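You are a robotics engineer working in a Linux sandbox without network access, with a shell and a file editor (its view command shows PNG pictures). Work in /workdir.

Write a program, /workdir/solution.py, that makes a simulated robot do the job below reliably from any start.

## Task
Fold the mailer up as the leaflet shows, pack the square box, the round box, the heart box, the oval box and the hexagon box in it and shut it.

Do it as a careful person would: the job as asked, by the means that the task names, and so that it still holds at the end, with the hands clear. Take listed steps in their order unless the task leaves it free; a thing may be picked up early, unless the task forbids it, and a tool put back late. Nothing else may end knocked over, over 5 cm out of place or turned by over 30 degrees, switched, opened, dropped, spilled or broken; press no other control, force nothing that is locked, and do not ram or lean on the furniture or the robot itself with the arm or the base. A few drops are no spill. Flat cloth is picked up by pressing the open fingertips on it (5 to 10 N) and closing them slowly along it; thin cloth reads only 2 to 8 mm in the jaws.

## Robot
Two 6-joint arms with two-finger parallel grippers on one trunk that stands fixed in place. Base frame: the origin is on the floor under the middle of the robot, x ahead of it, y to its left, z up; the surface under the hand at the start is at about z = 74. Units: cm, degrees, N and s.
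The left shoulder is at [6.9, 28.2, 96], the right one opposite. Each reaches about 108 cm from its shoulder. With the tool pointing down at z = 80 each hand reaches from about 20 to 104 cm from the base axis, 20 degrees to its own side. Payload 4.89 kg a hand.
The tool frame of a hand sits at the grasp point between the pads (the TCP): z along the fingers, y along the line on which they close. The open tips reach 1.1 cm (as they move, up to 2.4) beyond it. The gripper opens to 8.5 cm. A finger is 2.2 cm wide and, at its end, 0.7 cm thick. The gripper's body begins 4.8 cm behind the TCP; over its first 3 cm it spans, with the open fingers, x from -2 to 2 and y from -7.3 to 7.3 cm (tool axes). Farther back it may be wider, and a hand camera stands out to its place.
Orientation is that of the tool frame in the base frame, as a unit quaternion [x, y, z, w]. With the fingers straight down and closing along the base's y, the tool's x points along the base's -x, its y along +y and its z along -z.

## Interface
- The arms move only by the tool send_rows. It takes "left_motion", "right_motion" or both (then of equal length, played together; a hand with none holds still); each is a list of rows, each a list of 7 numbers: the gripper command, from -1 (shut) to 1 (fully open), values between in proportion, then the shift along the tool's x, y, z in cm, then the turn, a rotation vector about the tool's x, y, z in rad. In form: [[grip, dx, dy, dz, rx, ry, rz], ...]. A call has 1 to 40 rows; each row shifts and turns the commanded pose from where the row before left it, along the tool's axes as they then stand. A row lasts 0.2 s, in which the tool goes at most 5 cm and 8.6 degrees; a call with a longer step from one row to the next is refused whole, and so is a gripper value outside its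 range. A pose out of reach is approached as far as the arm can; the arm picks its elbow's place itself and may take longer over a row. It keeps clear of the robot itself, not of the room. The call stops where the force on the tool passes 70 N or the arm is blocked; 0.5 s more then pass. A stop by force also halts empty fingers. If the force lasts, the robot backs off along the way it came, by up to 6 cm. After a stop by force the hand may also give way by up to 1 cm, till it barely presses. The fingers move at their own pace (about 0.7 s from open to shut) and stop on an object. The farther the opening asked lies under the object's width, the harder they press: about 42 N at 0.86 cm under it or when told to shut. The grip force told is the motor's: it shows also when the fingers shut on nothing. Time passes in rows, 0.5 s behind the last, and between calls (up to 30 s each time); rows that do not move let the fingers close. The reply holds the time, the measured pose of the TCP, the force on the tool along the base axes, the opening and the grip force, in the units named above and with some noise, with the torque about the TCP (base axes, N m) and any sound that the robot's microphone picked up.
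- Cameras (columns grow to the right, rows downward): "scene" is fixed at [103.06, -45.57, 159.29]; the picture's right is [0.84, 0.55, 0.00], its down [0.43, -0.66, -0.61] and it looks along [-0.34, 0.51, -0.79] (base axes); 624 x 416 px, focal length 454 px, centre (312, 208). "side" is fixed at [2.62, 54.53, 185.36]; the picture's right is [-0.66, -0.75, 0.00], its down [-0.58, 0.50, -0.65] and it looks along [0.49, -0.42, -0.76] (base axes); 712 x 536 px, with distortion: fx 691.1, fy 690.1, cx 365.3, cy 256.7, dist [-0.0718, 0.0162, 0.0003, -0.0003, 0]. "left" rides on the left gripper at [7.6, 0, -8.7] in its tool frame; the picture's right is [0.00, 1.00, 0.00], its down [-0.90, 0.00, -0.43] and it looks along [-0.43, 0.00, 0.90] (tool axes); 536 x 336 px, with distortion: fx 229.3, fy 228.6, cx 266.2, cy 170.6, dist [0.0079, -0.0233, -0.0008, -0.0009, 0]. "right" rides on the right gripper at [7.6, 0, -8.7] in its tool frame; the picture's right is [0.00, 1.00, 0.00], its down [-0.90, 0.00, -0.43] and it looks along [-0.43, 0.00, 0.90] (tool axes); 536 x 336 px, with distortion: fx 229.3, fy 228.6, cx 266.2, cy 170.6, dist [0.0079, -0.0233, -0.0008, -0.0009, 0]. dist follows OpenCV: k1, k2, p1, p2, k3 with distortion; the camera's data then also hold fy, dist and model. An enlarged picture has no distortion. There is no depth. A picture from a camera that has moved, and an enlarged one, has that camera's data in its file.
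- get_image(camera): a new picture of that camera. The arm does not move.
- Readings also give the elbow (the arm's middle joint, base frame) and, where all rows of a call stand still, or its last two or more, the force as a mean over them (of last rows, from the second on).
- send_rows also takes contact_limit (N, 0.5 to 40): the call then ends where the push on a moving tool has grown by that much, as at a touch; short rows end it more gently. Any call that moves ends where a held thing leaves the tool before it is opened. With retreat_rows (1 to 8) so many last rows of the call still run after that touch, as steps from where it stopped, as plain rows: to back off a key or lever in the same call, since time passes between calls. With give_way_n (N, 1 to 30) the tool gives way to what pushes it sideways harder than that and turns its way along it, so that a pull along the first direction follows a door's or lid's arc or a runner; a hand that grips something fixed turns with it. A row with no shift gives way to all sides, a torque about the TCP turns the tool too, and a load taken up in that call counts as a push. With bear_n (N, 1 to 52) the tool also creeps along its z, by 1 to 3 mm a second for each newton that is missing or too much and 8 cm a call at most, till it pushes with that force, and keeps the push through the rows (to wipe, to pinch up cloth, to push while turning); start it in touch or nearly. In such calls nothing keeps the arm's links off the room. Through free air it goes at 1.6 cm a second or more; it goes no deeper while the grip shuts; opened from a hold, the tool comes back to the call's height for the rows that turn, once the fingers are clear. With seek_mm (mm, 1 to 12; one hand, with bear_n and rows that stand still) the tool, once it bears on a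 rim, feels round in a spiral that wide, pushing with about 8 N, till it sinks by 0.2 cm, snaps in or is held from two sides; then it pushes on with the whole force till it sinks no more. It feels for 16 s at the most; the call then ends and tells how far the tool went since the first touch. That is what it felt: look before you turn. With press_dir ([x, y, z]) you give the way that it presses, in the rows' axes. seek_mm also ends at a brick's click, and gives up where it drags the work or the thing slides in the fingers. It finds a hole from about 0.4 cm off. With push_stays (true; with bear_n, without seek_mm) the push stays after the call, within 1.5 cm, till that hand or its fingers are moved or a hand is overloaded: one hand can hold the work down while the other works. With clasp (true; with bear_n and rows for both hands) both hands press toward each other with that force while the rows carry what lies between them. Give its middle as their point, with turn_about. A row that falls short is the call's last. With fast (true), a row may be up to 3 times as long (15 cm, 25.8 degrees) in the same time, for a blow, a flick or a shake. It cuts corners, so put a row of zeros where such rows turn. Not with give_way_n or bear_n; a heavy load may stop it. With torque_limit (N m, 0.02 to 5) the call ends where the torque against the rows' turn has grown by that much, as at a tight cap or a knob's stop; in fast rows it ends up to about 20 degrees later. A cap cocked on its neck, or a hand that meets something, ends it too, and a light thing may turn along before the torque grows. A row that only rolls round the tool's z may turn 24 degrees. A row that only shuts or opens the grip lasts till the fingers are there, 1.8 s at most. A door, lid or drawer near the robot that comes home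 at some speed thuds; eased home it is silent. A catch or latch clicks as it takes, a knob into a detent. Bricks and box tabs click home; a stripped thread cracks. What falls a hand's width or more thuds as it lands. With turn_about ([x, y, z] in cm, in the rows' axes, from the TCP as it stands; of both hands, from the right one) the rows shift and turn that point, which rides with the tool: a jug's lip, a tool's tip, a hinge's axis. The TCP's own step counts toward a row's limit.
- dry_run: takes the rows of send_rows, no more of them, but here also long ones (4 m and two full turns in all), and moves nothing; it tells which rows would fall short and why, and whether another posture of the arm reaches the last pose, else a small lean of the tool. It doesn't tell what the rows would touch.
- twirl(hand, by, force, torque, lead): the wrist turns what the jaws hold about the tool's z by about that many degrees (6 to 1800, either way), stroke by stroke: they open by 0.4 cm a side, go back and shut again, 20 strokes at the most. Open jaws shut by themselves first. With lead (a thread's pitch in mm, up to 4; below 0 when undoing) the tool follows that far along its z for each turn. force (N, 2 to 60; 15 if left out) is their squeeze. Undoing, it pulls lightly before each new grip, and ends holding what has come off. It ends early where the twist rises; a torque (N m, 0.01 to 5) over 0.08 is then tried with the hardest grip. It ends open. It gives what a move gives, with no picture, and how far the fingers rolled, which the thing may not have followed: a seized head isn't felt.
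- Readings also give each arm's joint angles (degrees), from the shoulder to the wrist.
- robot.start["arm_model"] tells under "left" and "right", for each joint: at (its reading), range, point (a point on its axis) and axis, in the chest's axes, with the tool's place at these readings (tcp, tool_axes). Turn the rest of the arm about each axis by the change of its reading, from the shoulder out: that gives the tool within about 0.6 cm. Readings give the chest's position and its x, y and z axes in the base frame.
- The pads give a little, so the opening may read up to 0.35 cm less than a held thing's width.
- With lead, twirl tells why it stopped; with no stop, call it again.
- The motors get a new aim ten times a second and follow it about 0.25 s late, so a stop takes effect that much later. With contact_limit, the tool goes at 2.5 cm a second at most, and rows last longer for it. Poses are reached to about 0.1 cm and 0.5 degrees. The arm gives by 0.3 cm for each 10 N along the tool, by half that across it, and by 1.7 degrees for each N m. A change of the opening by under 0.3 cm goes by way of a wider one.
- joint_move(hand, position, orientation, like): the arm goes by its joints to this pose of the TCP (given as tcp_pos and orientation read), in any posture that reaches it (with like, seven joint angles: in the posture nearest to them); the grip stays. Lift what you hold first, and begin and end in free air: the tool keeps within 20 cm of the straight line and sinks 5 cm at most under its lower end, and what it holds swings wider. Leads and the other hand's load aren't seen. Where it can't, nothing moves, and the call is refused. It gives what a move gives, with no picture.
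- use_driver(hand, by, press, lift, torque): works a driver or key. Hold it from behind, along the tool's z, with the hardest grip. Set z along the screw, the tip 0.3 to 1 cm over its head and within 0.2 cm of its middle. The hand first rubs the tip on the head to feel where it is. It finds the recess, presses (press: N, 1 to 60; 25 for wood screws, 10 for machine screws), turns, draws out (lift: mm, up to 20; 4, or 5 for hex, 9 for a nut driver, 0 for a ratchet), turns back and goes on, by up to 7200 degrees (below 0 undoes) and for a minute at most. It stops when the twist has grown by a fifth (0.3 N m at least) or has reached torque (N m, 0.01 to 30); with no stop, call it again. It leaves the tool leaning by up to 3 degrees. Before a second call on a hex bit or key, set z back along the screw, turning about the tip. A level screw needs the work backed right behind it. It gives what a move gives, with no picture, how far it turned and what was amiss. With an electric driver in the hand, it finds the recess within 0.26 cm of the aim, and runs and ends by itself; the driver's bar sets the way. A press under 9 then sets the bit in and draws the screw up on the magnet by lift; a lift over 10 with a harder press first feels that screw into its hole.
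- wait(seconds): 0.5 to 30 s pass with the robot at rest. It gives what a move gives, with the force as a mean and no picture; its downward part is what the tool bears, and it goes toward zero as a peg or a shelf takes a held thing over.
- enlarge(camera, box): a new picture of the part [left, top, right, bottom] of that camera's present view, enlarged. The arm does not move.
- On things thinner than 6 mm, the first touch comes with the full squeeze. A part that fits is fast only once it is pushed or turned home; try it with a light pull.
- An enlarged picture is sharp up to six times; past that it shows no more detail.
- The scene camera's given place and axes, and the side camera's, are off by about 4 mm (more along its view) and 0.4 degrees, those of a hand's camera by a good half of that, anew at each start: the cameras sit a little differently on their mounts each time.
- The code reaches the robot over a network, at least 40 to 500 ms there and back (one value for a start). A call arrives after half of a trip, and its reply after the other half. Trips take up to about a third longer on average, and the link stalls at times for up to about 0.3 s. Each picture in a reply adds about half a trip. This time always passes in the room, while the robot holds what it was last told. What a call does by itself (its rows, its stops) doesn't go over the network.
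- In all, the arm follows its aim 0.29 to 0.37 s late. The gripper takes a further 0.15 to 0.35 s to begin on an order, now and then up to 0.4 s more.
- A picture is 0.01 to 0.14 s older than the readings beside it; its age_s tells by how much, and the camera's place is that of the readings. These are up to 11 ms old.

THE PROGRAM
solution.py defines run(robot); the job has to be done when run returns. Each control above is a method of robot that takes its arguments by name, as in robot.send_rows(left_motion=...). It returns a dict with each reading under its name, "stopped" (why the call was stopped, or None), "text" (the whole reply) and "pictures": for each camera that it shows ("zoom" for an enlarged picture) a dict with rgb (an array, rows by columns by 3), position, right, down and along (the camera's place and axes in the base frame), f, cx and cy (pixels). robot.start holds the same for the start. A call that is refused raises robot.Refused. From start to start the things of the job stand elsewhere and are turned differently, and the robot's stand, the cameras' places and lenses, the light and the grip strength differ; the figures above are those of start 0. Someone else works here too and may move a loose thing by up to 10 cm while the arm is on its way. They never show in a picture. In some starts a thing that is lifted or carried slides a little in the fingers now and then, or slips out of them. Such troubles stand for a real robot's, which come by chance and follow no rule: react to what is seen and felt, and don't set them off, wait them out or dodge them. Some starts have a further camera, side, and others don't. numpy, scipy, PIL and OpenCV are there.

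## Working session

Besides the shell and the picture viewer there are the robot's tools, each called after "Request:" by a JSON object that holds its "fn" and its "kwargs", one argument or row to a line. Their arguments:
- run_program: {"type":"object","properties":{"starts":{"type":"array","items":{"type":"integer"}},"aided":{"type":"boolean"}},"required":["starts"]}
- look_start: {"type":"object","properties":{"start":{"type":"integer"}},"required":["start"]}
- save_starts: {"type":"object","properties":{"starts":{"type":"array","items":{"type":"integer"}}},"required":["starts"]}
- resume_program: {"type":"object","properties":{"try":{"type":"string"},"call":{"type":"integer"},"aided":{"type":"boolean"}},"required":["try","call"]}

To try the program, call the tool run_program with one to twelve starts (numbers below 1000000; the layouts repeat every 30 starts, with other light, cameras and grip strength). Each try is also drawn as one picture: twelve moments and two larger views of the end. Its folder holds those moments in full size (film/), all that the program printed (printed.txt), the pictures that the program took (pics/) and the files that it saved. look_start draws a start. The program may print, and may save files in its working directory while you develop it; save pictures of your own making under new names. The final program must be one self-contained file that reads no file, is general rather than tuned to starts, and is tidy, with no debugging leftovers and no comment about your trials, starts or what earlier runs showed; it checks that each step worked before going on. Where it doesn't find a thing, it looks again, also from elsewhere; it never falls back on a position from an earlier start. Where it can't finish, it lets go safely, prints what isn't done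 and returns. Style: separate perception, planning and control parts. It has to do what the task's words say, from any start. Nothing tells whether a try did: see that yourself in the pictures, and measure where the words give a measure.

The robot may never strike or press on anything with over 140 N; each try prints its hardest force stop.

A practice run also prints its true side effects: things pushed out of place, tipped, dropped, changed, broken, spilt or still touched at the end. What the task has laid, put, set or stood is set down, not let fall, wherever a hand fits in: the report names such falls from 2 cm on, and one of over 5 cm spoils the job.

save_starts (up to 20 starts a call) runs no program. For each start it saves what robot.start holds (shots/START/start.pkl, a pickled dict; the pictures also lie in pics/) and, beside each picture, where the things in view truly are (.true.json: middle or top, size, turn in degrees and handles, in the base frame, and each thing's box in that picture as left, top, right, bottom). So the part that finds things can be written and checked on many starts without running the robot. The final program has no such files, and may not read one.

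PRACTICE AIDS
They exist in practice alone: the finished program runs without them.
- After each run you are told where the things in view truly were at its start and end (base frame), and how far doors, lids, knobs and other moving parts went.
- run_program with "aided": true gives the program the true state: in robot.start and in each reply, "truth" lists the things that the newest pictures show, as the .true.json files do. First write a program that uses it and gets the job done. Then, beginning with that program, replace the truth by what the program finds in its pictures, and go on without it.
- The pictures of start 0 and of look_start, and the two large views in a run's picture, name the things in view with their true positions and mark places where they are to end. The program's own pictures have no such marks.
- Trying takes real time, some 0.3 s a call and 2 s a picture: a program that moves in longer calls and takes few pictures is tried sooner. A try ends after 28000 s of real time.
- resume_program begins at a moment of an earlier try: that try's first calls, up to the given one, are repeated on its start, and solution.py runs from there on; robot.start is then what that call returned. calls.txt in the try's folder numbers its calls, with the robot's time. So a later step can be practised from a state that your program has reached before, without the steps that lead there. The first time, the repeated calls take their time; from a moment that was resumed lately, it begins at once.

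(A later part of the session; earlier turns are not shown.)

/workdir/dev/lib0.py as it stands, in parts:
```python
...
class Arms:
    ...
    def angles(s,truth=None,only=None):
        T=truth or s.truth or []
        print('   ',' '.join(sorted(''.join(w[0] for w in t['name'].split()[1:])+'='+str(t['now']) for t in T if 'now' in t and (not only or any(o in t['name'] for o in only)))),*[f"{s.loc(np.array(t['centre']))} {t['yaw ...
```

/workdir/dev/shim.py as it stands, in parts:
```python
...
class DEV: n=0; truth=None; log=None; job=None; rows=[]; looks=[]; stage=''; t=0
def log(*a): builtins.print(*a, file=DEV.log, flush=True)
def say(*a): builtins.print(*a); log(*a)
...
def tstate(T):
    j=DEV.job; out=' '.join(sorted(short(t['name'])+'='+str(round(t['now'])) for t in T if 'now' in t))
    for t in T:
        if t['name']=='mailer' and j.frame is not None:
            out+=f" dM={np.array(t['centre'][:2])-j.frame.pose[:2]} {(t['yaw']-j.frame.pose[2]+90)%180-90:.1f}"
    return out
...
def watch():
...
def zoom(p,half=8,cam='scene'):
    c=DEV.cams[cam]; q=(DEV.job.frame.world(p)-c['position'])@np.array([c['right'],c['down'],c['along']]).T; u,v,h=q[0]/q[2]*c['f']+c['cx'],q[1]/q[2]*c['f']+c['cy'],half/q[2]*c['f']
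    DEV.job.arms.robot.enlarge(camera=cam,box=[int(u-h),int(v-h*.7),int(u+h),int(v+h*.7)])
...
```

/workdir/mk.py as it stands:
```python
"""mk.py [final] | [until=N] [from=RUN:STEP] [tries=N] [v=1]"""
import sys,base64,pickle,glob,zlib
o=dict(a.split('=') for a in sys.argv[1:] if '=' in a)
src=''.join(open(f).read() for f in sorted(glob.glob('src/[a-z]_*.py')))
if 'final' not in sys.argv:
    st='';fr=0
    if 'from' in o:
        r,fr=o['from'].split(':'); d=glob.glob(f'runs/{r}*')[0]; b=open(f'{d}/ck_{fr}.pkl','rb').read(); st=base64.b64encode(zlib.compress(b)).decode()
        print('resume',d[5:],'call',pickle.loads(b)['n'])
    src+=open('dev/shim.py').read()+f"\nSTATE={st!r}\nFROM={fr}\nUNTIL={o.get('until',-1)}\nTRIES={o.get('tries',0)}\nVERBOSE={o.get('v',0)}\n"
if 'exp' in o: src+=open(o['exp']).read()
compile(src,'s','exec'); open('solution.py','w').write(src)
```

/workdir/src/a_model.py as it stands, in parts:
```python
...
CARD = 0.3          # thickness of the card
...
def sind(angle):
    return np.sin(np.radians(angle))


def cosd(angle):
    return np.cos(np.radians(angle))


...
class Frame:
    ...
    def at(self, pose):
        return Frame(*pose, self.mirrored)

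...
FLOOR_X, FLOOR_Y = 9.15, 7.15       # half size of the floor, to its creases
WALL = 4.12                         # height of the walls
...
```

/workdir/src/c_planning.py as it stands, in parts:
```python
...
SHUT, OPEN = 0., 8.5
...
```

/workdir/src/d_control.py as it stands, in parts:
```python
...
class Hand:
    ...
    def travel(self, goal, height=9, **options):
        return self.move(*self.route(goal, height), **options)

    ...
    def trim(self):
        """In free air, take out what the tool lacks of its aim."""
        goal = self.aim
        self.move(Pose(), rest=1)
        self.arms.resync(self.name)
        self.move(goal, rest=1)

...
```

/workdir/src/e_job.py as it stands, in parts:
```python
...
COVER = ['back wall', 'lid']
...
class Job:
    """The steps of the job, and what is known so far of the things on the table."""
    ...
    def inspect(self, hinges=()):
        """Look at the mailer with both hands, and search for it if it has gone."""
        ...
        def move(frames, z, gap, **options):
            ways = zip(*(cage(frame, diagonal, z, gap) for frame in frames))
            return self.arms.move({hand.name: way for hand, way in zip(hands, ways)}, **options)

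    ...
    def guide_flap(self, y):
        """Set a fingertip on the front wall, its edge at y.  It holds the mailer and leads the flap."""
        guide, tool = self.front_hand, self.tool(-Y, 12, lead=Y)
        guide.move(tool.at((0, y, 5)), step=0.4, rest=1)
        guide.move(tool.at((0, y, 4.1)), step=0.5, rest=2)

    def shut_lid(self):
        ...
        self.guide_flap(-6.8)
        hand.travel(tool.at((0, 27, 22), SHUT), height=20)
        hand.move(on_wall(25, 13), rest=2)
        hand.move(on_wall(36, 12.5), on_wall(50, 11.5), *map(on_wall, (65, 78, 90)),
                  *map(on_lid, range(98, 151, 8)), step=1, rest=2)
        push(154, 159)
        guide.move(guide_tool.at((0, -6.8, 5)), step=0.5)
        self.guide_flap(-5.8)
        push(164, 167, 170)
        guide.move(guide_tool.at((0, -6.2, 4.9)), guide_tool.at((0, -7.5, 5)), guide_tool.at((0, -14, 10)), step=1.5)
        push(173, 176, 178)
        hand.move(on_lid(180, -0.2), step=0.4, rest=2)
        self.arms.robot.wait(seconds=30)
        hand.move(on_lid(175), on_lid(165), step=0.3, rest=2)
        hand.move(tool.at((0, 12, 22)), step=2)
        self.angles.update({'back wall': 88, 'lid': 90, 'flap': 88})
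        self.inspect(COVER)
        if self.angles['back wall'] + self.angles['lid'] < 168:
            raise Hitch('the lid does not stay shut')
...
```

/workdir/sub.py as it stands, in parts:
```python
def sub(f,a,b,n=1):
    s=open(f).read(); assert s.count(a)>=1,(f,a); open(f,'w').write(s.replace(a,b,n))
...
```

```bash
cd /workdir && f=runs/071_start21/log.txt; awk '/==== 4/,/==== 5/' $f | tail -16 | cut -c1-200; awk '/==== 11/,0' $f | cut -c1-200; for d in runs/06[0378]_* runs/071_*; do f=$d/log.txt; [ -f $f ] || continue; echo -n "${d:5} "; awk '/==== 11/,0' $f | grep -E "^\[" | awk 'NR>=7 && NR<=22' | sed -E 's/.*F=\[ *([-0-9.]+) +([-0-9.]+) +([-0-9.]+) *\].*/\2,\3/' | tr '\n' ' '; echo; done | cut -c1-200
```

```text
[215] 559 l5 p=[ 0.08 29.91  2.4 ] e=[0.08 0.15 0.25] F=[-4.33  1.42 12.3 ] o=0.01/36
[216] 561 l5 p=[ 0.21 29.21  2.39] e=[0.21 0.44 0.24] F=[-1.19  5.28 10.8 ] o=0.01/36
[217] 562 l4 p=[ 0.21 28.98  2.42] e=[0.21 0.61 0.12] F=[ 0.6  11.41  7.2 ] o=0.01/34
[218] 564 l3 p=[ 0.21 28.97  2.43] e=[0.21 0.8  0.02] F=[ 0.75 14.12  3.5 ] o=0.01/34
[219] 565 l3 p=[ 0.21 28.9   2.41] e=[0.21 0.84 0.02] F=[-0.23 19.    2.7 ] o=0.01/34
[220] 568 l9 p=[ 0.2  27.69  4.93] e=[0.2  0.7  0.33] F=[-1.33 13.18 10.1 ] o=0.01/34
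[221] 570 l3 p=[ 0.09 29.68  3.05] e=[ 0.09  0.12 -0.3 ] F=[-0.8  -0.21  0.4 ] o=0.01/36
[222] 571 l2 p=[ 0.1  29.73  2.41] e=[ 0.1   0.17 -0.14] F=[-0.78 -1.11  3.6 ] o=0.01/35
[223] 576 l19 p=[ 0.13 24.02  4.25] e=[ 0.13  0.18 -0.01] F=[1.95 3.03 2.7 ] o=0.01/34
[224] 581 l23 p=[ 0.12 24.    4.22] e=[ 0.12  0.16 -0.04] F=[1.76 2.53 3.7 ] o=0.01/34
[225] 584 l8 p=[ 0.17 28.3   7.26] e=[ 0.17  0.21 -0.37] F=[-1.    0.18 -0.3 ] o=0.01/35
[226] 587 l11 p=[ 0.03 21.09 21.19] e=[ 0.03  0.09 -0.2 ] F=[0.1 0.  1. ] o=8.51/0
[226] 587 r11 p=[-0.07 -4.92 21.35] e=[-0.07  0.08 -0.04] F=[ 0.19  0.8  -0.3 ] o=8.56/0
   FIT [227, 228] q=0.95 [68.51 -8.8  -1.24] d=[-0.05 -0.22 -0.24] {} | fw=89 iw=86 l=0 lf=79 lfe=90 llw=99 rfe=90 rlw=96 wt=93 dM=[-0.01  0.  ] 0.2
   FIT [227, 228] q=0.88 [68.5  -8.77 -0.59] d=[-0.01  0.03  0.65] {'near wing': 101, 'far wing': 86, 'flap': 78} | fw=89 iw=86 l=0 lf=79 lfe=90 llw=99 rfe=90 rlw=96 wt=93 dM=[-0.   -0.03] -0.4
==== 5 pack the square box (call 228)
==== 11 shut the lid (call 330)
[331] 856 r7 p=[ 0.07 -8.19  7.55] e=[ 0.07  0.18 -0.16] F=[0.5 1.1 0.6] o=0.01/35
[332] 857 r2 p=[ 0.06 -8.19  7.53] e=[ 0.06  0.18 -0.18] F=[0.4 0.2 0.4] o=0.01/35
[333] 858 r2 p=[-0.05 -8.41  7.76] e=[-0.05 -0.04  0.05] F=[ 0.2 -0.2  1.1] o=0.01/35
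[334] 860 r3 p=[-0.04 -8.41  7.14] e=[-0.04 -0.04  0.03] F=[0.7 0.9 0.4] o=0.01/36
[335] 862 r4 p=[-0.04 -8.4   6.51] e=[-0.04 -0.03  0.3 ] F=[-0.7  0.1  5.1] o=0.01/34
[336] 864 l8 p=[ 0.03 29.23 23.48] e=[ 0.03 -0.05  0.15] F=[-0.5 -0.2  0. ] o=0.0/36
[337] 866 l6 p=[-0.1  24.9   8.82] e=[-0.1  -0.11  0.24] F=[-0.9 -0.2 -0.5] o=0.0/35
[338] 875 l37 p=[ 0.01  1.68 11.2 ] e=[0.01 0.05 0.17] F=[0.5 1.8 0.7] o=0.0/34
[339] 876 l4 p=[-0.01  0.99 10.02] e=[-0.01  0.04  0.12] F=[0.7 1.5 1.9] o=0.0/33
[340] 878 l4 p=[-0.1   0.57  9.31] e=[-0.1  -0.04  0.17] F=[-1.2  2.4  2.2] o=0.0/34
[341] 880 r2 p=[-0.03 -8.5   7.22] e=[-0.03 -0.13  0.11] F=[-0.7 -1.6 -1. ] o=0.01/35
[342] 881 r4 p=[ 0.05 -7.5   7.16] e=[ 0.05 -0.13  0.05] F=[-0.4 -1.9  0.2] o=0.01/34
[343] 883 r4 p=[-0.02 -7.41  6.74] e=[-0.02 -0.04  0.53] F=[-2.2 -0.3  6.6] o=0.01/34
[344] 885 l4 p=[-0.03  0.39  8.56] e=[-0.03  0.05  0.2 ] F=[-1.4  1.4  2.1] o=0.0/34
[345] 886 l3 p=[-0.02  0.29  8.23] e=[-0.02  0.09  0.35] F=[0.2 1.2 3. ] o=0.0/34
[346] 888 l3 p=[-0.02  0.23  7.94] e=[-0.02  0.13  0.55] F=[-2.5  4.1  8.3] o=0.0/34
[347] 890 l0 p=[-0.01  0.1   7.55] e=[-0.01  0.    0.16] F=[0.5 0.7 1.2] o=0.0/33
[347] 890 r8 p=[ -0.1  -15.75  12.19] e=[-0.1  -0.18  0.08] F=[-0.2 -0.2  0.1] o=0.01/36
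[348] 892 l3 p=[-0.02  0.01  7.06] e=[-0.02 -0.01  0.16] F=[0.5 0.3 0.7] o=0.0/34
[349] 893 l3 p=[ 0.   -0.05  6.6 ] e=[ 0.   -0.01  0.19] F=[-1.2 -0.2  3. ] o=0.0/34
[350] 895 l3 p=[ 0.   -0.03  6.58] e=[0.   0.03 0.5 ] F=[-1.7  0.3  7. ] o=0.0/34
[351] 897 l4 p=[ 0.   -0.04  6.52] e=[0.   0.03 1.12] F=[-5.3  0.5 19.4] o=0.0/33
[353] 931 l12 p=[0.1  0.25 8.29] e=[ 0.1  -0.04  0.09] F=[-0.6  0.   0. ] o=0.0/35
[354] 934 l11 p=[-0.01 14.25 23.46] e=[-0.01 -0.03  0.13] F=[0.4 0.3 0.1] o=0.0/35
[355] 937 l9 p=[-0.12 20.99 21.47] e=[-0.12 -0.01  0.08] F=[-0.8  0.1  0.4] o=8.51/0
[355] 937 r9 p=[-0.13 -5.14 21.45] e=[-0.13 -0.14  0.06] F=[0.3 0.4 0.9] o=8.51/0
   FIT [356, 357] q=0.98 [68.75 -9.1  -0.28] d=[ 0.23  0.05 -0.33] {} | fw=89 iw=86 l=93 lf=86 lfe=90 llw=92 rfe=90 rlw=96 wt=93 dM=[ 0.05 -0.  ] 0.3
   FIT [356, 357] q=0.99 [68.73 -9.14 -0.4 ] d=[-0.02 -0.04 -0.12] {'back wall': 85, 'lid': 94} | fw=89 iw=86 l=93 lf=86 lfe=90 llw=92 rfe=90 rlw=96 wt=93 dM=[0.07 0.04] 0.4
11 shut the lid: call 357 t=937 fw=89 iw=86 l=93 lf=86 lfe=90 llw=92 rfe=90 rlw=96 wt=93 dM=[0.07 0.04] 0.4
[358] 945 l15 p=[-7.18 51.01 26.21] e=[-0.09 -0.08  0.21] F=[-0.6  0.1  1.3] o=8.51/0
[358] 945 r15 p=[ -6.61 -33.04  26.11] e=[-0.11 -0.13  0.11] F=[ 0.8   0.01 -0.3 ] o=8.51/0
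cpu 49 t 944.6
060_start30 -0.6,0.4 0.9,0.8 1.3,1. -0.29,1.4 0.,0.4 -3.,-1.1 -0.59,5.6 0.6,2.6 -0.,0.9 1.7,3. 0.7,-0.7 -0.2,0.4 1.81,3.4 -0.09,10.7 2.01,21.1 0.4,-0.2 
060_start31 -0.09,0.7 -0.71,1.5 0.49,0.9 1.8,1.8 -1.12,-0.5 -2.29,0.7 -1.09,6. 1.91,3.3 1.21,5. 4.,8.5 -1.,1.3 -0.5,0.3 -0.3,0.7 0.11,3.9 2.85,11.5 4.28,23.1 
060_start32 0.19,-0.3 1.89,0.8 1.92,1.4 2.32,2.8 -1.79,0. -1.1,0.4 -0.84,17.7 2.58,4.1 3.15,4.4 5.86,10.3 0.58,0.6 -0.31,-0.6 0.64,2.8 -0.1,2. 1.73,8.4 3.,21.6 
060_start33 0.12,-0.5 0.79,1.1 1.79,0.5 -0.21,3.1 -1.58,1. -1.95,0.2 -3.84,8.1 1.01,1.4 2.42,2.6 2.95,5.2 0.29,1. -0.5,0.3 -0.49,0.8 -0.25,2.6 0.84,10.1 1.44,21.3 
060_start34 -0.29,0.4 0.39,1.1 0.79,1.1 2.08,3.4 -0.9,0.4 0.,0.4 -1.72,14. 2.51,3.1 3.5,6. 5.96,10. 0.62,0.2 -0.21,-0.6 -1.01,1.3 1.91,4.8 1.29,8.5 1.98,22.4 
060_start35 -0.02,-0.6 0.95,0.3 0.69,1.2 2.08,2.3 -0.52,-0.5 -0.69,0.3 -1.02,11.1 1.86,3.6 2.11,6.8 8.66,14.1 0.09,0.4 -0.08,0.7 -0.64,2.1 0.42,7.9 3.03,14.7 4.65,28.4 
060_start36 -0.41,-0.1 2.45,1. 0.87,1.4 1.01,2.4 -1.12,0.2 -0.78,-0.1 -0.46,10. 1.13,3. 2.42,4.6 4.45,8.8 0.09,0.4 -0.58,-0.7 -0.05,1.7 0.31,3.6 0.07,7.5 1.47,20.8 
060_start37 -0.5,-0.3 0.1,2. 2.,0.1 1.7,2.7 -1.4,-0.3 -1.5,-1.6 -1.21,11.1 2.8,2.3 2.5,3.8 3.8,9. -0.1,1.1 0.1,0.1 0.1,0.9 0.6,1.2 1.,8. 1.28,20.6 
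060_start38 -0.2,-0.1 -0.12,2.1 2.5,0. 3.49,2.5 -1.91,-0.8 -1.21,-0.8 -2.17,8.6 2.52,3.8 3.34,9.8 7.05,15.6 1.39,0.7 -0.4,-0.4 -0.31,1.6 1.53,5.1 3.33,9.1 1.74,21.7 
060_start39 0.,-1.4 -0.3,2.8 1.,1.7 2.4,2.5 -0.5,0.2 -1.7,0.2 -0.9,10.4 2.7,4.5 4.7,11.3 8.4,16.8 -0.,1.1 -1.1,0.2 -0.3,2.9 2.9,11.1 4.01,18.8 5.01,29.4 
063_start40 0.6,-0.4 1.5,2.4 -0.81,1.8 3.11,4.7 -2.2,-0.2 -0.91,-0.4 -2.26,11.2 1.91,4.2 3.92,5.3 5.73,11.4 -0.2,0.3 -0.6,-0.3 -1.11,1.3 0.51,5.2 2.52,10.9 4.36,21. 
063_start41 -0.3,-0.1 0.9,1.2 1.48,1.8 2.08,4.2 -1.,0.7 -2.58,0.1 -1.26,10.6 2.59,2.9 2.7,5.2 6.06,12.1 0.1,1.1 0.42,-1.1 0.7,1.5 0.38,2.8 1.83,9.8 2.88,21.3 
063_start42 -0.3,-0.3 1.71,0.6 1.13,2. 2.1,2.1 -1.3,0.8 -1.5,0.7 -3.44,9.2 1.58,4.5 4.96,9.6 8.26,15.2 0.,0.7 -0.69,0.3 1.02,1.8 1.07,8.9 1.16,16.1 1.36,28.3 
063_start43 
063_start44 -0.,-0.6 0.8,2.9 1.5,1.4 1.5,3.5 -1.49,-0.8 -1.1,0.2 -1.02,11.2 2.3,3.5 4.69,7. 7.27,12.6 0.3,0.5 -0.09,-0.2 -0.4,1.5 0.3,3.1 1.68,10.2 1.17,21.9 
063_start45 0.21,0.5 1.32,1. 0.1,2.2 2.5,3.9 -1.08,-0.3 -1.69,-0.2 -3.96,6.6 1.58,2.7 2.4,4.9 5.84,11. 1.12,0.5 -0.3,-0.1 0.6,-0.2 -1.28,1.5 -0.03,6.8 2.8,20. 
063_start46 -0.22,-0.1 1.49,1.6 1.29,1.1 3.51,2.6 -1.11,-1.8 -1.28,-0.4 -3.15,5.9 1.5,3.2 1.69,5.5 4.95,9.2 0.11,0. -0.18,0.4 0.57,2.1 1.3,6.3 3.22,12.1 4.41,26.8 
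063_start47 -0.11,-0.7 1.9,2.2 1.,0.9 2.1,1.9 -1.31,-1.1 -1.6,-0.2 0.7,14.3 2.32,2.7 4.96,9.2 7.04,13.2 0.81,0.6 0.38,-0.3 0.48,0.8 0.32,2.8 -0.57,9.2 1.57,22.1 
063_start48 0.29,0.2 -0.18,1.3 0.99,0.1 3.29,2.8 -1.5,-0.5 -1.48,-0.3 -2.63,9.3 0.43,3.5 1.66,4.7 4.14,9.2 1.07,1.2 0.68,0.2 1.07,1.6 0.39,2.5 1.08,7.1 0.55,16.5 
063_start49 -1.09,0.4 0.69,1.1 0.59,1.8 1.69,2.1 -0.1,0.3 -0.99,-1.2 -1.17,9.1 0.59,3.1 2.81,5.3 4.31,10.1 0.3,1.2 -0.01,0.7 0.79,1.8 1.1,3.4 2.41,10.1 3.73,22. 
067_start103 -0.49,-0.7 0.91,0.5 1.03,1.7 1.53,3.3 -1.42,-0.3 -0.1,0.1 -3.41,11.2 1.66,2.3 2.45,3.4 4.43,7. 0.69,-0.6 0.01,0.6 0.31,2. 1.27,4. 2.35,9.7 2.04,21.4 
067_start60 0.2,-0.2 0.41,2.1 1.49,1.3 1.71,3.2 -0.81,-0.6 -1.21,-0.4 -3.02,10.8 1.6,3.7 1.9,5. 6.19,12. 0.5,0.5 0.5,0.7 0.4,0.3 0.98,11. 1.45,15.9 3.48,29.7 
067_start65 0.9,0.3 -0.5,2. 2.3,0.2 1.5,3. -0.5,-0.7 -1.4,-0.5 -1.09,9.4 2.3,2.3 2.9,5. 4.11,8.9 1.9,0.7 0.4,0.1 0.,0.9 0.7,4.4 0.4,9.7 4.01,20.9 
067_start73 -0.31,-0.3 -0.41,1.7 0.21,2.2 0.81,2.7 -1.91,-1.1 -0.5,0.1 -0.65,8.4 0.66,3.2 3.17,4.3 2.49,6.9 0.81,-0.5 1.4,1. 0.59,0.5 -0.7,2.7 0.27,7.3 1.42,19. 
067_start76 -0.6,0. 0.29,0.9 1.99,1.2 3.8,4.7 -1.1,-1.4 -0.89,-0.2 -1.47,9.7 2.6,2.5 5.86,11.7 8.15,16.8 -0.29,0.5 0.49,-0.7 -0.39,1. 2.39,5.5 0.43,10.2 1.86,23.9 
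067_start78 0.18,0.2 1.1,0.4 1.25,1.1 1.41,3.6 -1.06,-1.2 -1.41,0.2 -3.66,12.2 2.55,2.7 2.43,5.3 6.07,12.8 0.33,0.6 -1.19,0.1 0.86,2.1 1.91,3.9 -0.27,10.4 3.88,21.4 
068_start61 -0.3,0.5 2.01,1.6 0.9,1.7 1.1,2.4 -0.29,-1.4 -0.8,-0.8 -2.07,16.6 2.2,3.4 3.5,8.2 7.62,15.7 -0.4,0.4 0.5,0.6 0.1,1.8 0.81,6.7 1.2,11.6 2.04,22.2 
068_start62 0.1,0.3 1.07,1.5 1.2,2. 1.59,4.1 -1.21,0.8 -0.9,-0.4 -0.75,9.6 0.55,2.8 1.56,3.8 4.7,7.2 0.8,0.6 -0.71,0.3 0.41,0.8 -0.49,2.5 -0.13,10.8 1.41,21.8 
068_start63 0.39,0.7 1.3,1.5 -0.1,1.9 2.49,3.3 -1.39,-1.1 -1.22,-0.4 -1.35,11.6 2.52,3.7 4.41,8. 8.64,12.7 0.61,1.4 -0.7,-0.9 -0.1,0.3 1.02,3.9 1.05,9.9 2.34,20. 
068_start64 0.5,0.1 2.31,1.8 1.01,0.7 2.37,3.4 -0.98,0. -1.88,-0.2 -3.61,10.7 1.73,3. 3.21,5. 5.74,10.5 0.43,1.3 -0.3,0.9 0.08,0.9 2.35,5. 0.37,9.8 4.6,25.4 
068_start66 -1.04,0.7 1.62,1.6 1.91,1.3 1.54,3.6 -1.71,-1.3 -0.87,-0.9 -0.51,11.9 2.47,2.8 3.05,4.8 6.11,13. -0.4,1. 0.12,-0.7 0.43,1.5 1.63,4.2 1.62,11.1 4.62,24.3 
068_start67 0.51,0.1 0.61,1. 0.91,1.8 2.91,2.7 0.79,0.1 -1.41,-0.2 -0.75,9.7 2.2,2.8 4.27,8.1 7.74,12.5 0.38,0.4 -0.6,0.1 0.2,1.6 2.67,10.4 3.13,14.8 3.33,28. 
068_start68 -0.31,-0.1 1.1,0.5 0.9,1.9 1.4,2.8 -1.1,-0.7 -1.7,-1.2 -1.73,10.5 3.4,3.5 5.18,9.5 6.77,12.7 0.1,0.2 0.8,0.1 -0.1,1.4 2.68,8.8 1.09,14.2 3.77,28.9 
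068_start69 0.11,-0.4 0.99,1.9 1.52,1.2 1.79,3.6 -1.7,-0.9 -2.29,-0.8 -0.62,9.6 2.79,3. 3.1,3.7 4.2,9.8 0.61,0.9 -0.5,-0.2 0.6,1.6 0.61,2.5 -0.12,9. 1.06,23. 
068_start70 -0.3,0.6 0.4,1.3 0.41,0.5 2.7,3.4 -0.7,-0.6 -0.4,-0.3 -3.31,8.2 2.89,3.9 4.38,9.1 6.48,14.7 0.2,1.1 -0.1,0.8 -0.2,0.7 0.59,4.2 1.88,12.7 1.44,24.7 
068_start71 -0.2,-0.3 -0.,1.4 0.8,1.4 2.39,3.7 -1.1,-0.8 -0.6,0.6 -1.28,11.2 1.8,2.1 5.41,7.2 6.72,14. 0.4,0.7 0.3,1. 0.6,1.1 1.2,5.7 1.19,11.2 1.43,24.4 
071_start21 -0.2,-0.5 1.8,0.7 1.5,1.9 2.4,2.2 -1.6,-1. -1.9,0.2 -0.3,6.6 1.4,2.1 1.2,3. 4.1,8.3 0.7,1.2 -0.2,0.1 0.3,0.7 -0.2,3. 0.3,7. 0.5,19.4 
071_start27 -0.3,0.8 0.2,2.8 1.1,1. 1.6,2.2 -1.9,-0.1 -0.3,-0.1 -1.1,5.5 1.5,3.8 4.69,8.4 6.78,12.2 1.,2.3 0.1,0.5 -0.1,1.9 0.9,4. 2.29,11.1 4.05,23. 
071_start28 -0.4,0.9 -0.38,1.4 0.21,1.4 0.92,1.6 -0.19,-0.7 -2.,-0.6 -1.76,15. 0.72,2.9 3.11,5. 5.88,11.2 0.5,0.2 0.1,0.1 0.2,0.4 0.5,2.9 0.77,8.1 3.13,22.1 
```

```bash
cd /workdir && cat > dev/x8.py <<'E'
EXP=1
def shut(self):
    guide, hand = self.front_hand, self.lid_hand
    guide_tool, tool = self.tool(-Y, 12, lead=Y), self.tool(Y, 35, lead=-Y)
    def behind(foot, r, angle, gap=0.15):
        point = (0, FLOOR_Y + r * cosd(angle) + gap * sind(angle), foot + r * sind(angle) - gap * cosd(angle))
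        return tool.at(point, SHUT)
    def on_wall(angle, r=9.5): return behind(CARD / 2, WALL + r, angle)
    def on_lid(angle, gap=0.15): return behind(CARD / 2 + WALL, 9.5, angle, gap)
    def push(*angles):
        for angle in angles:
            log('   push',angle); hand.move(on_lid(angle), step=0.7, rest=2); log('      guide',guide_tool.point(guide.pose),guide.force,'hand',tool.point(hand.pose))
    guide.travel(guide_tool.at((0, -6.8, 5.6), SHUT))
    guide.trim()
    self.guide_flap(-6.8)
    hand.travel(tool.at((0, 27, 22), SHUT), height=20)
    hand.move(on_wall(25, 13), rest=2)
    hand.move(on_wall(36, 12.5), on_wall(50, 11.5), *map(on_wall, (65, 78, 90)), *map(on_lid, range(98, 151, 8)), step=1, rest=2)
    DEV.watch=['l','lf','bw','wt']
    push(154, 159)
    guide.move(guide_tool.at((0, -6.8, 5)), step=0.5)
    self.guide_flap(-5.8)
    push(162,164,166,168,170,172)
    zoom((0,-6,6),7)
    guide.move(guide_tool.at((0, -6.0, 4.1)),rest=2)
    guide.move(guide_tool.at((0, -6.0, 4.9)),rest=2)
    guide.move(guide_tool.at((0, -6.3, 4.9)),rest=2)
    guide.move(guide_tool.at((0, -7.5, 5)), guide_tool.at((0, -14, 10)), step=1.5)
    push(173,176,178)
Job.shut_lid=shut
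E
python3 mk.py from=071_start27:11 exp=dev/x8.py until=11
```

```text
resume 071_start27 call 335
```

Request:
{"fn": "resume_program", "kwargs": {
  "try": "071_start27",
  "call": 335,
  "aided": true
}}

```text
start 27: the program ran to its end; ended at 1001 s after 91 calls; force stops 0; side effects: round box was let fall 3 cm into its place; picture: runs/072_start27/film.png
truly, at the start (base frame, cm): mailer middle [81.1, -6.4, 74.1], turned 0.0 degrees; square box middle [73.6, -33.3, 75.5], turned 23.0 degrees; mailer inside top [81.1, -6.2, 74.3], turned 0.0 degrees; round box middle [92.9, 29.2, 75.5], turned -178.0 degrees; heart box middle [85.3, -40.7, 75.3], turned 73.0 degrees; oval box middle [67.3, 27.4, 75.4], turned -159.0 degrees; hexagon box middle [91.7, -29.5, 75.5], turned -127.0 degrees; mailer left front ear middle [70.0, -15.8, 74.1], turned to -0.0 degrees (shut 90.0, open 0.0); mailer left side middle [69.9, -6.4, 74.1], turned to 0.0 degrees (shut 90.0, open 0.0); mailer left lid wing middle [70.8, 11.8, 74.1], turned to 0.0 degrees (shut 90.0, open 0.0); mailer inner wall middle [81.2, -20.3, 74.1], turned to 0.0 degrees (shut 90.0, open 0.0); mailer wall top middle [81.2, -18.0, 74.1], turned to -0.0 degrees (shut 90.0, open 0.0); mailer front wall middle [81.2, -15.6, 74.1], turned to -0.0 degrees (shut 90.0, open 0.0); mailer left back ear middle [69.9, 2.7, 74.1], turned to 0.0 degrees (shut 90.0, open 0.0); mailer lid flap middle [81.0, 19.8, 74.1], turned to 0.0 degrees (shut 90.0, open 0.0); mailer lid middle [81.1, 11.5, 74.1], turned to 0.0 degrees (shut 90.0, open 0.0)
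truly, at the end (base frame, cm): mailer middle [67.6, -8.4, 74.2], turned -1.0 degrees; square box middle [73.4, -11.2, 75.8], turned -1.0 degrees; mailer inside top [67.6, -8.2, 74.3], turned -1.0 degrees; round box middle [62.6, -10.8, 75.8], turned 176.0 degrees; heart box middle [70.5, -5.0, 75.6], turned 133.0 degrees; oval box middle [67.3, 27.4, 75.4], turned -159.0 degrees; hexagon box middle [91.6, -30.6, 75.5], turned -127.0 degrees; mailer wall top middle [67.4, -15.2, 78.2], turned to 93.2 degrees (shut 90.0, open 0.0); mailer inner wall middle [67.4, -14.9, 76.2], turned to 85.8 degrees (shut 90.0, open 0.0); mailer front wall middle [67.4, -15.6, 76.2], turned to 89.3 degrees (shut 90.0, open 0.0); mailer right side middle [76.8, -8.6, 76.2], turned to 89.5 degrees (shut 90.0, open 0.0); mailer right front ear middle [74.0, -15.4, 76.2], turned to 89.5 degrees (shut 90.0, open 0.0); mailer left side middle [58.4, -8.2, 76.2], turned to 89.7 degrees (shut 90.0, open 0.0); mailer left front ear middle [60.8, -15.1, 76.2], turned to 89.5 degrees (shut 90.0, open 0.0); mailer right back ear middle [74.7, -1.3, 76.2], turned to 79.5 degrees (shut 90.0, open 0.0); mailer left back ear middle [60.9, -1.0, 76.2], turned to 81.1 degrees (shut 90.0, open 0.0)
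truly, parts that move: mailer left front ear turns from 90 (shut) to 0 (open) degrees: -0 at the start, -53 to 142.8 on the way, 89.5 at the end; mailer left side turns from 90 (shut) to 0 (open) degrees: 0 at the start, -0.5 to 152.7 on the way, 89.7 at the end; mailer left lid wing turns from 90 (shut) to 0 (open) degrees: 0 at the start, -0.3 to 167.2 on the way, 100 at the end; mailer inner wall turns from 90 (shut) to 0 (open) degrees: 0 at the start, -0.2 to 108.5 on the way, 85.8 at the end; mailer wall top turns from 90 (shut) to 0 (open) degrees: -0 at the start, -0 to 95.8 on the way, 93.2 at the end; mailer front wall turns from 90 (shut) to 0 (open) degrees: -0 at the start, -0.1 to 90 on the way, 89.3 at the end; mailer left back ear turns from 90 (shut) to 0 (open) degrees: 0 at the start, -53 to 141.9 on the way, 81.1 at the end; mailer lid flap turns from 90 (shut) to 0 (open) degrees: 0 at the start, 0 to 137.6 on the way, 80 at the end
  !! [338] shut the lid: the right hand fell short of its aim
11 shut the lid: call 425 t=999 fw=89 iw=86 lbe=81 lfe=90 ls=90 rbe=80 rfe=90 rs=90 wt=93 dM=[-0.34  0.08] 1.2
cpu 5 t 999.3
```

```bash
cd /workdir && cat > dev/nopack.py <<'E'
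_steps=Job.steps
Job.steps=lambda s:[x for x in _steps(s) if not x.title.startswith('pack')]
E
cat dev/x8.py dev/nopack.py > dev/x.py; python3 mk.py exp=dev/x.py until=6 tries=2
```

```text
(no output)
```

Request:
{"fn": "run_program", "kwargs": {
  "starts": [27,21],
  "aided": true
}}

```text
start 27: the program ran to its end; ended at 730 s after 283 calls; force stops 0; side effects: mailer lid is still touched; picture: runs/073_start27/film.png
truly, at the start (base frame, cm): mailer middle [81.1, -6.4, 74.1], turned 0.0 degrees; square box middle [73.6, -33.3, 75.5], turned 23.0 degrees; mailer inside top [81.1, -6.2, 74.3], turned 0.0 degrees; round box middle [92.9, 29.2, 75.5], turned -178.0 degrees; heart box middle [85.3, -40.7, 75.3], turned 73.0 degrees; oval box middle [67.3, 27.4, 75.4], turned -159.0 degrees; hexagon box middle [91.7, -29.5, 75.5], turned -127.0 degrees; mailer left front ear middle [70.0, -15.8, 74.1], turned to -0.0 degrees (shut 90.0, open 0.0); mailer left side middle [69.9, -6.4, 74.1], turned to 0.0 degrees (shut 90.0, open 0.0); mailer left lid wing middle [70.8, 11.8, 74.1], turned to 0.0 degrees (shut 90.0, open 0.0); mailer inner wall middle [81.2, -20.3, 74.1], turned to 0.0 degrees (shut 90.0, open 0.0); mailer wall top middle [81.2, -18.0, 74.1], turned to -0.0 degrees (shut 90.0, open 0.0); mailer front wall middle [81.2, -15.6, 74.1], turned to -0.0 degrees (shut 90.0, open 0.0); mailer left back ear middle [69.9, 2.7, 74.1], turned to 0.0 degrees (shut 90.0, open 0.0); mailer lid flap middle [81.0, 19.8, 74.1], turned to 0.0 degrees (shut 90.0, open 0.0); mailer lid middle [81.1, 11.5, 74.1], turned to 0.0 degrees (shut 90.0, open 0.0)
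truly, at the end (base frame, cm): mailer middle [68.7, -9.5, 74.1], turned 1.0 degrees; square box middle [73.6, -33.3, 75.5], turned 23.0 degrees; mailer inside top [68.7, -9.4, 74.3], turned 1.0 degrees; round box middle [92.9, 29.2, 75.5], turned -178.0 degrees; heart box middle [85.3, -40.7, 75.3], turned 73.0 degrees; oval box middle [67.3, 27.4, 75.4], turned -159.0 degrees; hexagon box middle [91.7, -29.5, 75.5], turned -127.0 degrees; mailer lid middle [68.7, -9.0, 77.9], turned to 93.4 degrees (shut 90.0, open 0.0); mailer wall top middle [68.8, -16.4, 78.2], turned to 93.9 degrees (shut 90.0, open 0.0); mailer lid flap middle [68.8, -15.6, 76.0], turned to 86.7 degrees (shut 90.0, open 0.0); mailer inner wall middle [68.8, -16.0, 76.2], turned to 85.1 degrees (shut 90.0, open 0.0); mailer front wall middle [68.8, -16.7, 76.2], turned to 89.3 degrees (shut 90.0, open 0.0); mailer back wall middle [68.6, -2.4, 76.2], turned to 89.5 degrees (shut 90.0, open 0.0); mailer right lid wing middle [77.2, -9.1, 76.4], turned to 99.3 degrees (shut 90.0, open 0.0); mailer left lid wing middle [60.1, -9.3, 76.4], turned to 93.3 degrees (shut 90.0, open 0.0); mailer left side middle [59.6, -9.6, 76.2], turned to 89.7 degrees (shut 90.0, open 0.0)
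truly, parts that move: mailer left front ear turns from 90 (shut) to 0 (open) degrees: -0 at the start, -53.6 to 141.7 on the way, 89.5 at the end; mailer left side turns from 90 (shut) to 0 (open) degrees: 0 at the start, -1.9 to 152.8 on the way, 89.7 at the end; mailer left lid wing turns from 90 (shut) to 0 (open) degrees: 0 at the start, 0 to 166.6 on the way, 93.3 at the end; mailer inner wall turns from 90 (shut) to 0 (open) degrees: 0 at the start, -0.2 to 109.1 on the way, 85.1 at the end; mailer wall top turns from 90 (shut) to 0 (open) degrees: -0 at the start, -0 to 97.6 on the way, 93.9 at the end; mailer front wall turns from 90 (shut) to 0 (open) degrees: -0 at the start, -0 to 90.6 on the way, 89.3 at the end; mailer left back ear turns from 90 (shut) to 0 (open) degrees: 0 at the start, -53.6 to 142.5 on the way, 89.8 at the end; mailer lid flap turns from 90 (shut) to 0 (open) degrees: 0 at the start, 0 to 140.3 on the way, 86.7 at the end
  [224] left hand out of reach, approached as far as the arm can: row 1 (row 1: the arm can't take that pose from this posture; short by 0.0 cm and 3.0 degrees)
6 shut the lid: call 283 t=729 bw=90 fw=89 iw=85 l=93 lf=87 llw=93 ls=90 rlw=99 wt=94 dM=[-0.    0.16] -0.2
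cpu 35 t 729.0

start 21: the program ran to its end; ended at 729 s after 297 calls; force stops 0; side effects: mailer lid is still touched; picture: runs/073_start21/film.png
truly, at the start (base frame, cm): mailer middle [75.5, -1.4, 74.1], turned -3.0 degrees; square box middle [65.3, -30.4, 75.5], turned 103.0 degrees; mailer inside top [75.5, -1.3, 74.3], turned -3.0 degrees; round box middle [81.4, 35.3, 75.5], turned -136.0 degrees; heart box middle [91.6, -33.0, 75.3], turned 35.0 degrees; oval box middle [88.4, 29.0, 75.4], turned -81.0 degrees; hexagon box middle [80.6, -23.4, 75.5], turned -75.0 degrees; mailer left lid wing middle [66.1, 17.2, 74.1], turned to 0.0 degrees (shut 90.0, open 0.0); mailer left front ear middle [63.8, -10.3, 74.1], turned to -0.0 degrees (shut 90.0, open 0.0); mailer left back ear middle [64.7, 8.2, 74.1], turned to 0.0 degrees (shut 90.0, open 0.0); mailer inner wall middle [74.8, -15.4, 74.1], turned to 0.0 degrees (shut 90.0, open 0.0); mailer lid flap middle [76.7, 24.7, 74.1], turned to 0.0 degrees (shut 90.0, open 0.0); mailer wall top middle [74.9, -13.0, 74.1], turned to -0.0 degrees (shut 90.0, open 0.0); mailer lid middle [76.3, 16.5, 74.1], turned to 0.0 degrees (shut 90.0, open 0.0); mailer front wall middle [75.0, -10.7, 74.1], turned to -0.0 degrees (shut 90.0, open 0.0); mailer left side middle [64.2, -0.9, 74.1], turned to 0.0 degrees (shut 90.0, open 0.0)
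truly, at the end (base frame, cm): mailer middle [68.7, -8.7, 74.1], turned 0.0 degrees; square box middle [65.3, -30.4, 75.5], turned 103.0 degrees; mailer inside top [68.7, -8.6, 74.3], turned 0.0 degrees; round box middle [81.4, 35.3, 75.5], turned -136.0 degrees; heart box middle [91.6, -33.0, 75.3], turned 35.0 degrees; oval box middle [88.4, 29.0, 75.4], turned -81.0 degrees; hexagon box middle [80.4, -32.0, 75.5], turned -82.0 degrees; mailer lid middle [68.7, -8.2, 77.9], turned to 94.0 degrees (shut 90.0, open 0.0); mailer wall top middle [68.7, -15.6, 78.2], turned to 93.7 degrees (shut 90.0, open 0.0); mailer lid flap middle [68.7, -14.8, 76.0], turned to 85.8 degrees (shut 90.0, open 0.0); mailer inner wall middle [68.7, -15.2, 76.2], turned to 85.3 degrees (shut 90.0, open 0.0); mailer front wall middle [68.7, -15.9, 76.2], turned to 89.3 degrees (shut 90.0, open 0.0); mailer back wall middle [68.7, -1.5, 76.2], turned to 88.8 degrees (shut 90.0, open 0.0); mailer left lid wing middle [60.1, -8.3, 76.4], turned to 93.6 degrees (shut 90.0, open 0.0); mailer right lid wing middle [77.2, -8.3, 76.4], turned to 96.9 degrees (shut 90.0, open 0.0); mailer left side middle [59.6, -8.7, 76.2], turned to 89.7 degrees (shut 90.0, open 0.0)
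truly, parts that move: mailer left lid wing turns from 90 (shut) to 0 (open) degrees: 0 at the start, 0 to 167.2 on the way, 93.6 at the end; mailer left front ear turns from 90 (shut) to 0 (open) degrees: -0 at the start, -64.5 to 140.8 on the way, 89.5 at the end; mailer left back ear turns from 90 (shut) to 0 (open) degrees: 0 at the start, -64.5 to 141.2 on the way, 85.6 at the end; mailer inner wall turns from 90 (shut) to 0 (open) degrees: 0 at the start, -0.2 to 109.5 on the way, 85.3 at the end; mailer lid flap turns from 90 (shut) to 0 (open) degrees: 0 at the start, -0.1 to 135.3 on the way, 85.8 at the end; mailer wall top turns from 90 (shut) to 0 (open) degrees: -0 at the start, -0 to 97.6 on the way, 93.7 at the end; mailer lid turns from 90 (shut) to 0 (open) degrees: 0 at the start, -29.4 to 94.7 on the way, 94 at the end; mailer front wall turns from 90 (shut) to 0 (open) degrees: -0 at the start, -0 to 90.7 on the way, 89.3 at the end
6 shut the lid: call 297 t=728 bw=89 fw=89 iw=85 l=94 lf=86 llw=94 ls=90 rlw=97 wt=94 dM=[0.09 0.05] -0.1
cpu 40 t 728.4
```

```bash
cd /workdir && for s in 27 21; do awk '/==== 6/,0' runs/073_start$s/log.txt | awk '/push 154/,0' | grep -v "^ *$" | cut -c1-130 | grep -E "push|guide|  W|r[0-9]+ " | paste -sd' ' | sed 's/ *push/\npush/g; s/  */ /g'; done; ls runs/073_start27/pics | grep zoom
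```

```text
push 154 W l=68 lf=82 bw=91 wt=94 [-0. 0.06 0.1 ] -0.2 guide [ 0.21 -6.79 4.4 ] [-0.7 -1.1 8.8] hand [-0.07 -1.29 8.32]
push 159 W l=74 lf=87 bw=91 wt=94 [-0. 0.06 0.1 ] -0.2 guide [ 0.21 -6.79 4.4 ] [-0.3 -0.8 7.6] hand [-0.09 -1.53 7.59] [251] 693 r2 p=[ 0.06 -8.43 6.91] e=[ 0.06 -0.05 -0.2 ] F=[ 0.59 -0.31 -0.6 ] o=0.01/26 W l=74 lf=86 bw=90 wt=94 [-0. 0.06 0.1 ] -0.2 [253] 695 r4 p=[-0.1 -7.39 6.93] e=[-0.1 -0.02 -0.18] F=[-0.43 -1.39 0.4 ] o=0.01/23 W l=75 lf=104 bw=90 wt=94 [-0. 0.06 0.1 ] -0.2 [255] 698 r4 p=[ 0.03 -7.35 6.69] e=[0.03 0.03 0.48] F=[-3.17 -3.53 14.7 ] o=0.01/23 W l=76 lf=103 bw=89 wt=94 [0. 0.16 0.1 ] -0.2
push 162 W l=79 lf=103 bw=89 wt=94 [0. 0.16 0.1 ] -0.2 guide [ 0.03 -5.77 4.57] [-2.2 -3.1 13.8] hand [-0.01 -1.66 7.19]
push 164 W l=80 lf=106 bw=90 wt=94 [0. 0.16 0.1 ] -0.2 guide [ 0.05 -5.79 4.57] [-2.2 -2.7 13.9] hand [ 0.05 -1.79 6.87]
push 166 W l=82 lf=109 bw=90 wt=94 [0. 0.16 0.1 ] -0.2 guide [ 0.06 -5.79 4.57] [-1.7 -3.1 13.3] hand [ 0.1 -1.88 6.66]
push 168 W l=83 lf=109 bw=90 wt=94 [0. 0.16 0.1 ] -0.2 guide [ 0.06 -5.8 4.56] [-0.2 -3.9 13.5] hand [ 0.06 -1.9 6.52]
push 170 W l=85 lf=109 bw=89 wt=94 [0. 0.16 0.1 ] -0.2 guide [ 0.07 -5.84 4.55] [-1. -4.1 12.8] hand [ 0.1 -1.98 6.37]
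push 172 W l=90 lf=100 bw=87 wt=94 [0. 0.16 0.1 ] -0.2 guide [ 0.08 -5.86 4.56] [-1.4 -5.5 12.3] hand [ 0.12 -1.98 5.98] [270] 714 r3 p=[ 0.08 -7.51 6.65] e=[0.08 0.07 0.44] F=[-1.2 -0.08 12.4 ] o=0.01/23 W l=93 lf=87 bw=89 wt=94 [-0. 0.06 0.2 ] -0.2 [272] 717 r3 p=[ 0.03 -7.54 6.9 ] e=[ 0.03 0.04 -0.11] F=[-0.19 0.4 -0.3 ] o=0.01/27 W l=93 lf=87 bw=89 wt=94 [-0. 0.06 0.1 ] -0.2 [274] 719 r3 p=[-0.04 -7.94 6.92] e=[-0.04 -0.06 -0.09] F=[-0.39 0.71 0.3 ] o=0.01/26 W l=93 lf=87 bw=89 wt=94 [-0. 0.06 0.1 ] -0.2 [276] 722 r7 p=[ -0.05 -15.64 11.93] e=[-0.05 -0.06 -0.18] F=[ 0.29 -0.51 0.8 ] o=0.01/26 W l=93 lf=87 bw=88 wt=94 [-0. 0.06 0.1 ] -0.2
push 173 W l=95 lf=85 bw=88 wt=94 [0. 0.16 0.1 ] -0.2 guide [ -0.04 -14.04 9.83] [0.3 0.1 0.6] hand [-0.02 -2.21 5.3 ]
push 176 W l=95 lf=85 bw=88 wt=94 [0. 0.16 0.1 ] -0.2 guide [ -0.06 -14.04 9.85] [ 0.3 -0.6 -0.6] hand [ 0.01 -2.24 5.22]
push 178 W l=93 lf=87 bw=90 wt=94 [0. 0.16 0.1 ] -0.2 guide [ -0.07 -14.03 9.86] [0.3 0.2 0.2] hand [-0.01 -2.32 5.23]

push 154 W l=65 lf=79 bw=91 wt=94 [0.09 0.05 0.1 ] -0.1 guide [-0.04 -6.93 4.38] [-1.4 0.3 8. ] hand [ 0.06 -1.43 8.74]
push 159 W l=71 lf=79 bw=91 wt=94 [0.09 0.05 0.1 ] -0.1 guide [-0.04 -6.94 4.37] [-0.3 -0.5 6.6] hand [-0.01 -1.76 7.99] [265] 697 r2 p=[-0.2 -8.56 7.11] e=[-0.2 -0.19 0. ] F=[ 0.3 -0.2 -0.2] o=0.0/34 W l=71 lf=81 bw=91 wt=94 [0.09 0.05 0.1 ] -0.1 [267] 699 r4 p=[-0.21 -7.55 7.05] e=[-0.21 -0.18 -0.06] F=[ 0.5 -1.4 -1.5] o=0.0/34 W l=71 lf=101 bw=91 wt=94 [0.09 0.05 0.1 ] -0.1 [269] 702 r4 p=[-0.2 -7.53 6.66] e=[-0.2 -0.16 0.45] F=[-3.5 -3.4 10.3] o=0.0/34 W l=72 lf=100 bw=90 wt=94 [0.09 0.05 0.1 ] -0.1
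push 162 W l=75 lf=102 bw=90 wt=94 [0.09 0.05 0.1 ] -0.1 guide [-0.18 -5.95 4.55] [-3. -1.9 10.6] hand [-0.01 -1.85 7.56]
push 164 W l=78 lf=102 bw=90 wt=94 [0.09 0.05 0.1 ] -0.1 guide [-0.17 -5.96 4.55] [-3.8 -3.3 9.6] hand [-0.03 -1.96 7.23]
push 166 W l=80 lf=103 bw=90 wt=94 [0.09 0.05 0.1 ] -0.1 guide [-0.17 -5.96 4.55] [-2.7 -4.1 9.9] hand [ 0.01 -2.07 6.95]
push 168 W l=82 lf=104 bw=90 wt=94 [0.09 0.05 0.1 ] -0.1 guide [-0.17 -5.95 4.55] [-2.6 -3.8 10.4] hand [ 0.02 -2.1 6.68]
push 170 W l=84 lf=106 bw=90 wt=94 [0.09 0.05 0.1 ] -0.1 guide [-0.16 -5.96 4.55] [-1.7 -3.9 10.4] hand [-0.01 -2.11 6.48]
push 172 W l=86 lf=106 bw=89 wt=94 [0.09 0.05 0.1 ] -0.1 guide [-0.16 -5.97 4.55] [-1.6 -2.8 9. ] hand [ 0.01 -2.07 6.27] [284] 716 r3 p=[-0.13 -7.69 6.64] e=[-0.13 -0.12 0.43] F=[-1.8 -0.4 9.3] o=0.0/34 W l=88 lf=92 bw=89 wt=94 [0.09 0.05 0.1 ] -0.1 [286] 718 r3 p=[-0.2 -7.81 7.05] e=[-0.2 -0.24 0.04] F=[0.3 0.6 0.7] o=0.0/36 W l=90 lf=89 bw=88 wt=94 [0.09 0.05 0.1 ] -0.1 [288] 720 r3 p=[-0.12 -8.08 7.04] e=[-0.12 -0.21 0.03] F=[-0.1 -0.1 0.1] o=0.0/35 W l=90 lf=89 bw=88 wt=94 [0.09 0.05 0.1 ] -0.1 [290] 722 r7 p=[ -0.16 -15.71 12.06] e=[-0.16 -0.14 -0.05] F=[-0.4 -0.8 -0.2] o=0.0/35 W l=90 lf=89 bw=88 wt=94 [0.09 0.05 0.1 ] -0.1
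push 173 W l=91 lf=88 bw=88 wt=94 [0.09 0.05 0.1 ] -0.1 guide [ -0.15 -14.12 9.94] [-0.6 0.7 0.3] hand [ 0.02 -2.29 5.71]
push 176 W l=95 lf=85 bw=88 wt=94 [0.09 0.05 0.1 ] -0.1 guide [ -0.16 -14.12 9.94] [ 1.1 -0.2 0.2] hand [ 0.01 -2.27 5.27]
push 178 W l=94 lf=86 bw=89 wt=94 [0.09 0.05 0.1 ] -0.1 guide [ -0.17 -14.11 9.96] [-0.3 0.4 0. ] hand [ 0.01 -2.32 5.24]
314_zoom.json
314_zoom.png
```

```bash
cd /workdir && cat sub.py && python3 - <<'E'
from sub import *
sub(J,"push(154, 159)","push(153, 157)")
sub(J,"push(164, 167, 170)","push(162, 165, 167)")
sub(J,"push(173, 176, 178)","push(171, 174, 177)")
E
cat > dev/x9.py <<'E'
EXP=1
_fold=fold
def fold(hand,tool,hinge,outward,depth,angle,seconds):
    if angle==138:
        k=int(round(DEV.job.arms.robot.start['left_tcp_pos'][0]*10))%2
        angle=ANG[k]; say('flap to',angle)
    _fold(hand,tool,hinge,outward,depth,angle,seconds)
_shut=Job.shut_lid
def shut(self):
    try: _shut(self)
    except Hitch as h: say('hitch',h)
    say(tstate(DEV.truth), self.angles['lid']+self.angles['back wall'])
    hand=self.lid_hand; tool=self.tool(Y,35,lead=-Y)
    for i in range(3):
        self.arms.robot.wait(seconds=10); DEV.watch=['l','lf','bw']; watch(); DEV.watch=None
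        hand.travel(tool.at((0,-2.3,8),SHUT)); hand.move(tool.at((0,-2.3,4.2)),step=0.4,rest=2)
        self.arms.robot.wait(seconds=30);self.arms.robot.wait(seconds=30)
        hand.move(tool.at((0,-2.3,7)),step=0.3,rest=2); hand.move(tool.at((0, 12, 22)), step=2)
        self.inspect(COVER); say(tstate(DEV.truth), self.angles['lid']+self.angles['back wall'])
    self.arms.robot.wait(seconds=30); DEV.watch=['l','lf','bw']; watch(); DEV.watch=None
Job.shut_lid=shut
ANG=(147,128)
E
cat dev/x9.py dev/nopack.py > dev/x.py; python3 mk.py exp=dev/x.py tries=2
```

```text
def sub(f,a,b,n=1):
    s=open(f).read(); assert s.count(a)>=1,(f,a); open(f,'w').write(s.replace(a,b,n))
def between(f,a,b,new):
    s=open(f).read(); i=s.index(a); j=s.index(b,i) if b else len(s); open(f,'w').write(s[:i]+new+s[j:])
M,P,L,C,J,S='src/a_model.py','src/b_perception.py','src/c_planning.py','src/d_control.py','src/e_job.py','dev/shim.py'
```

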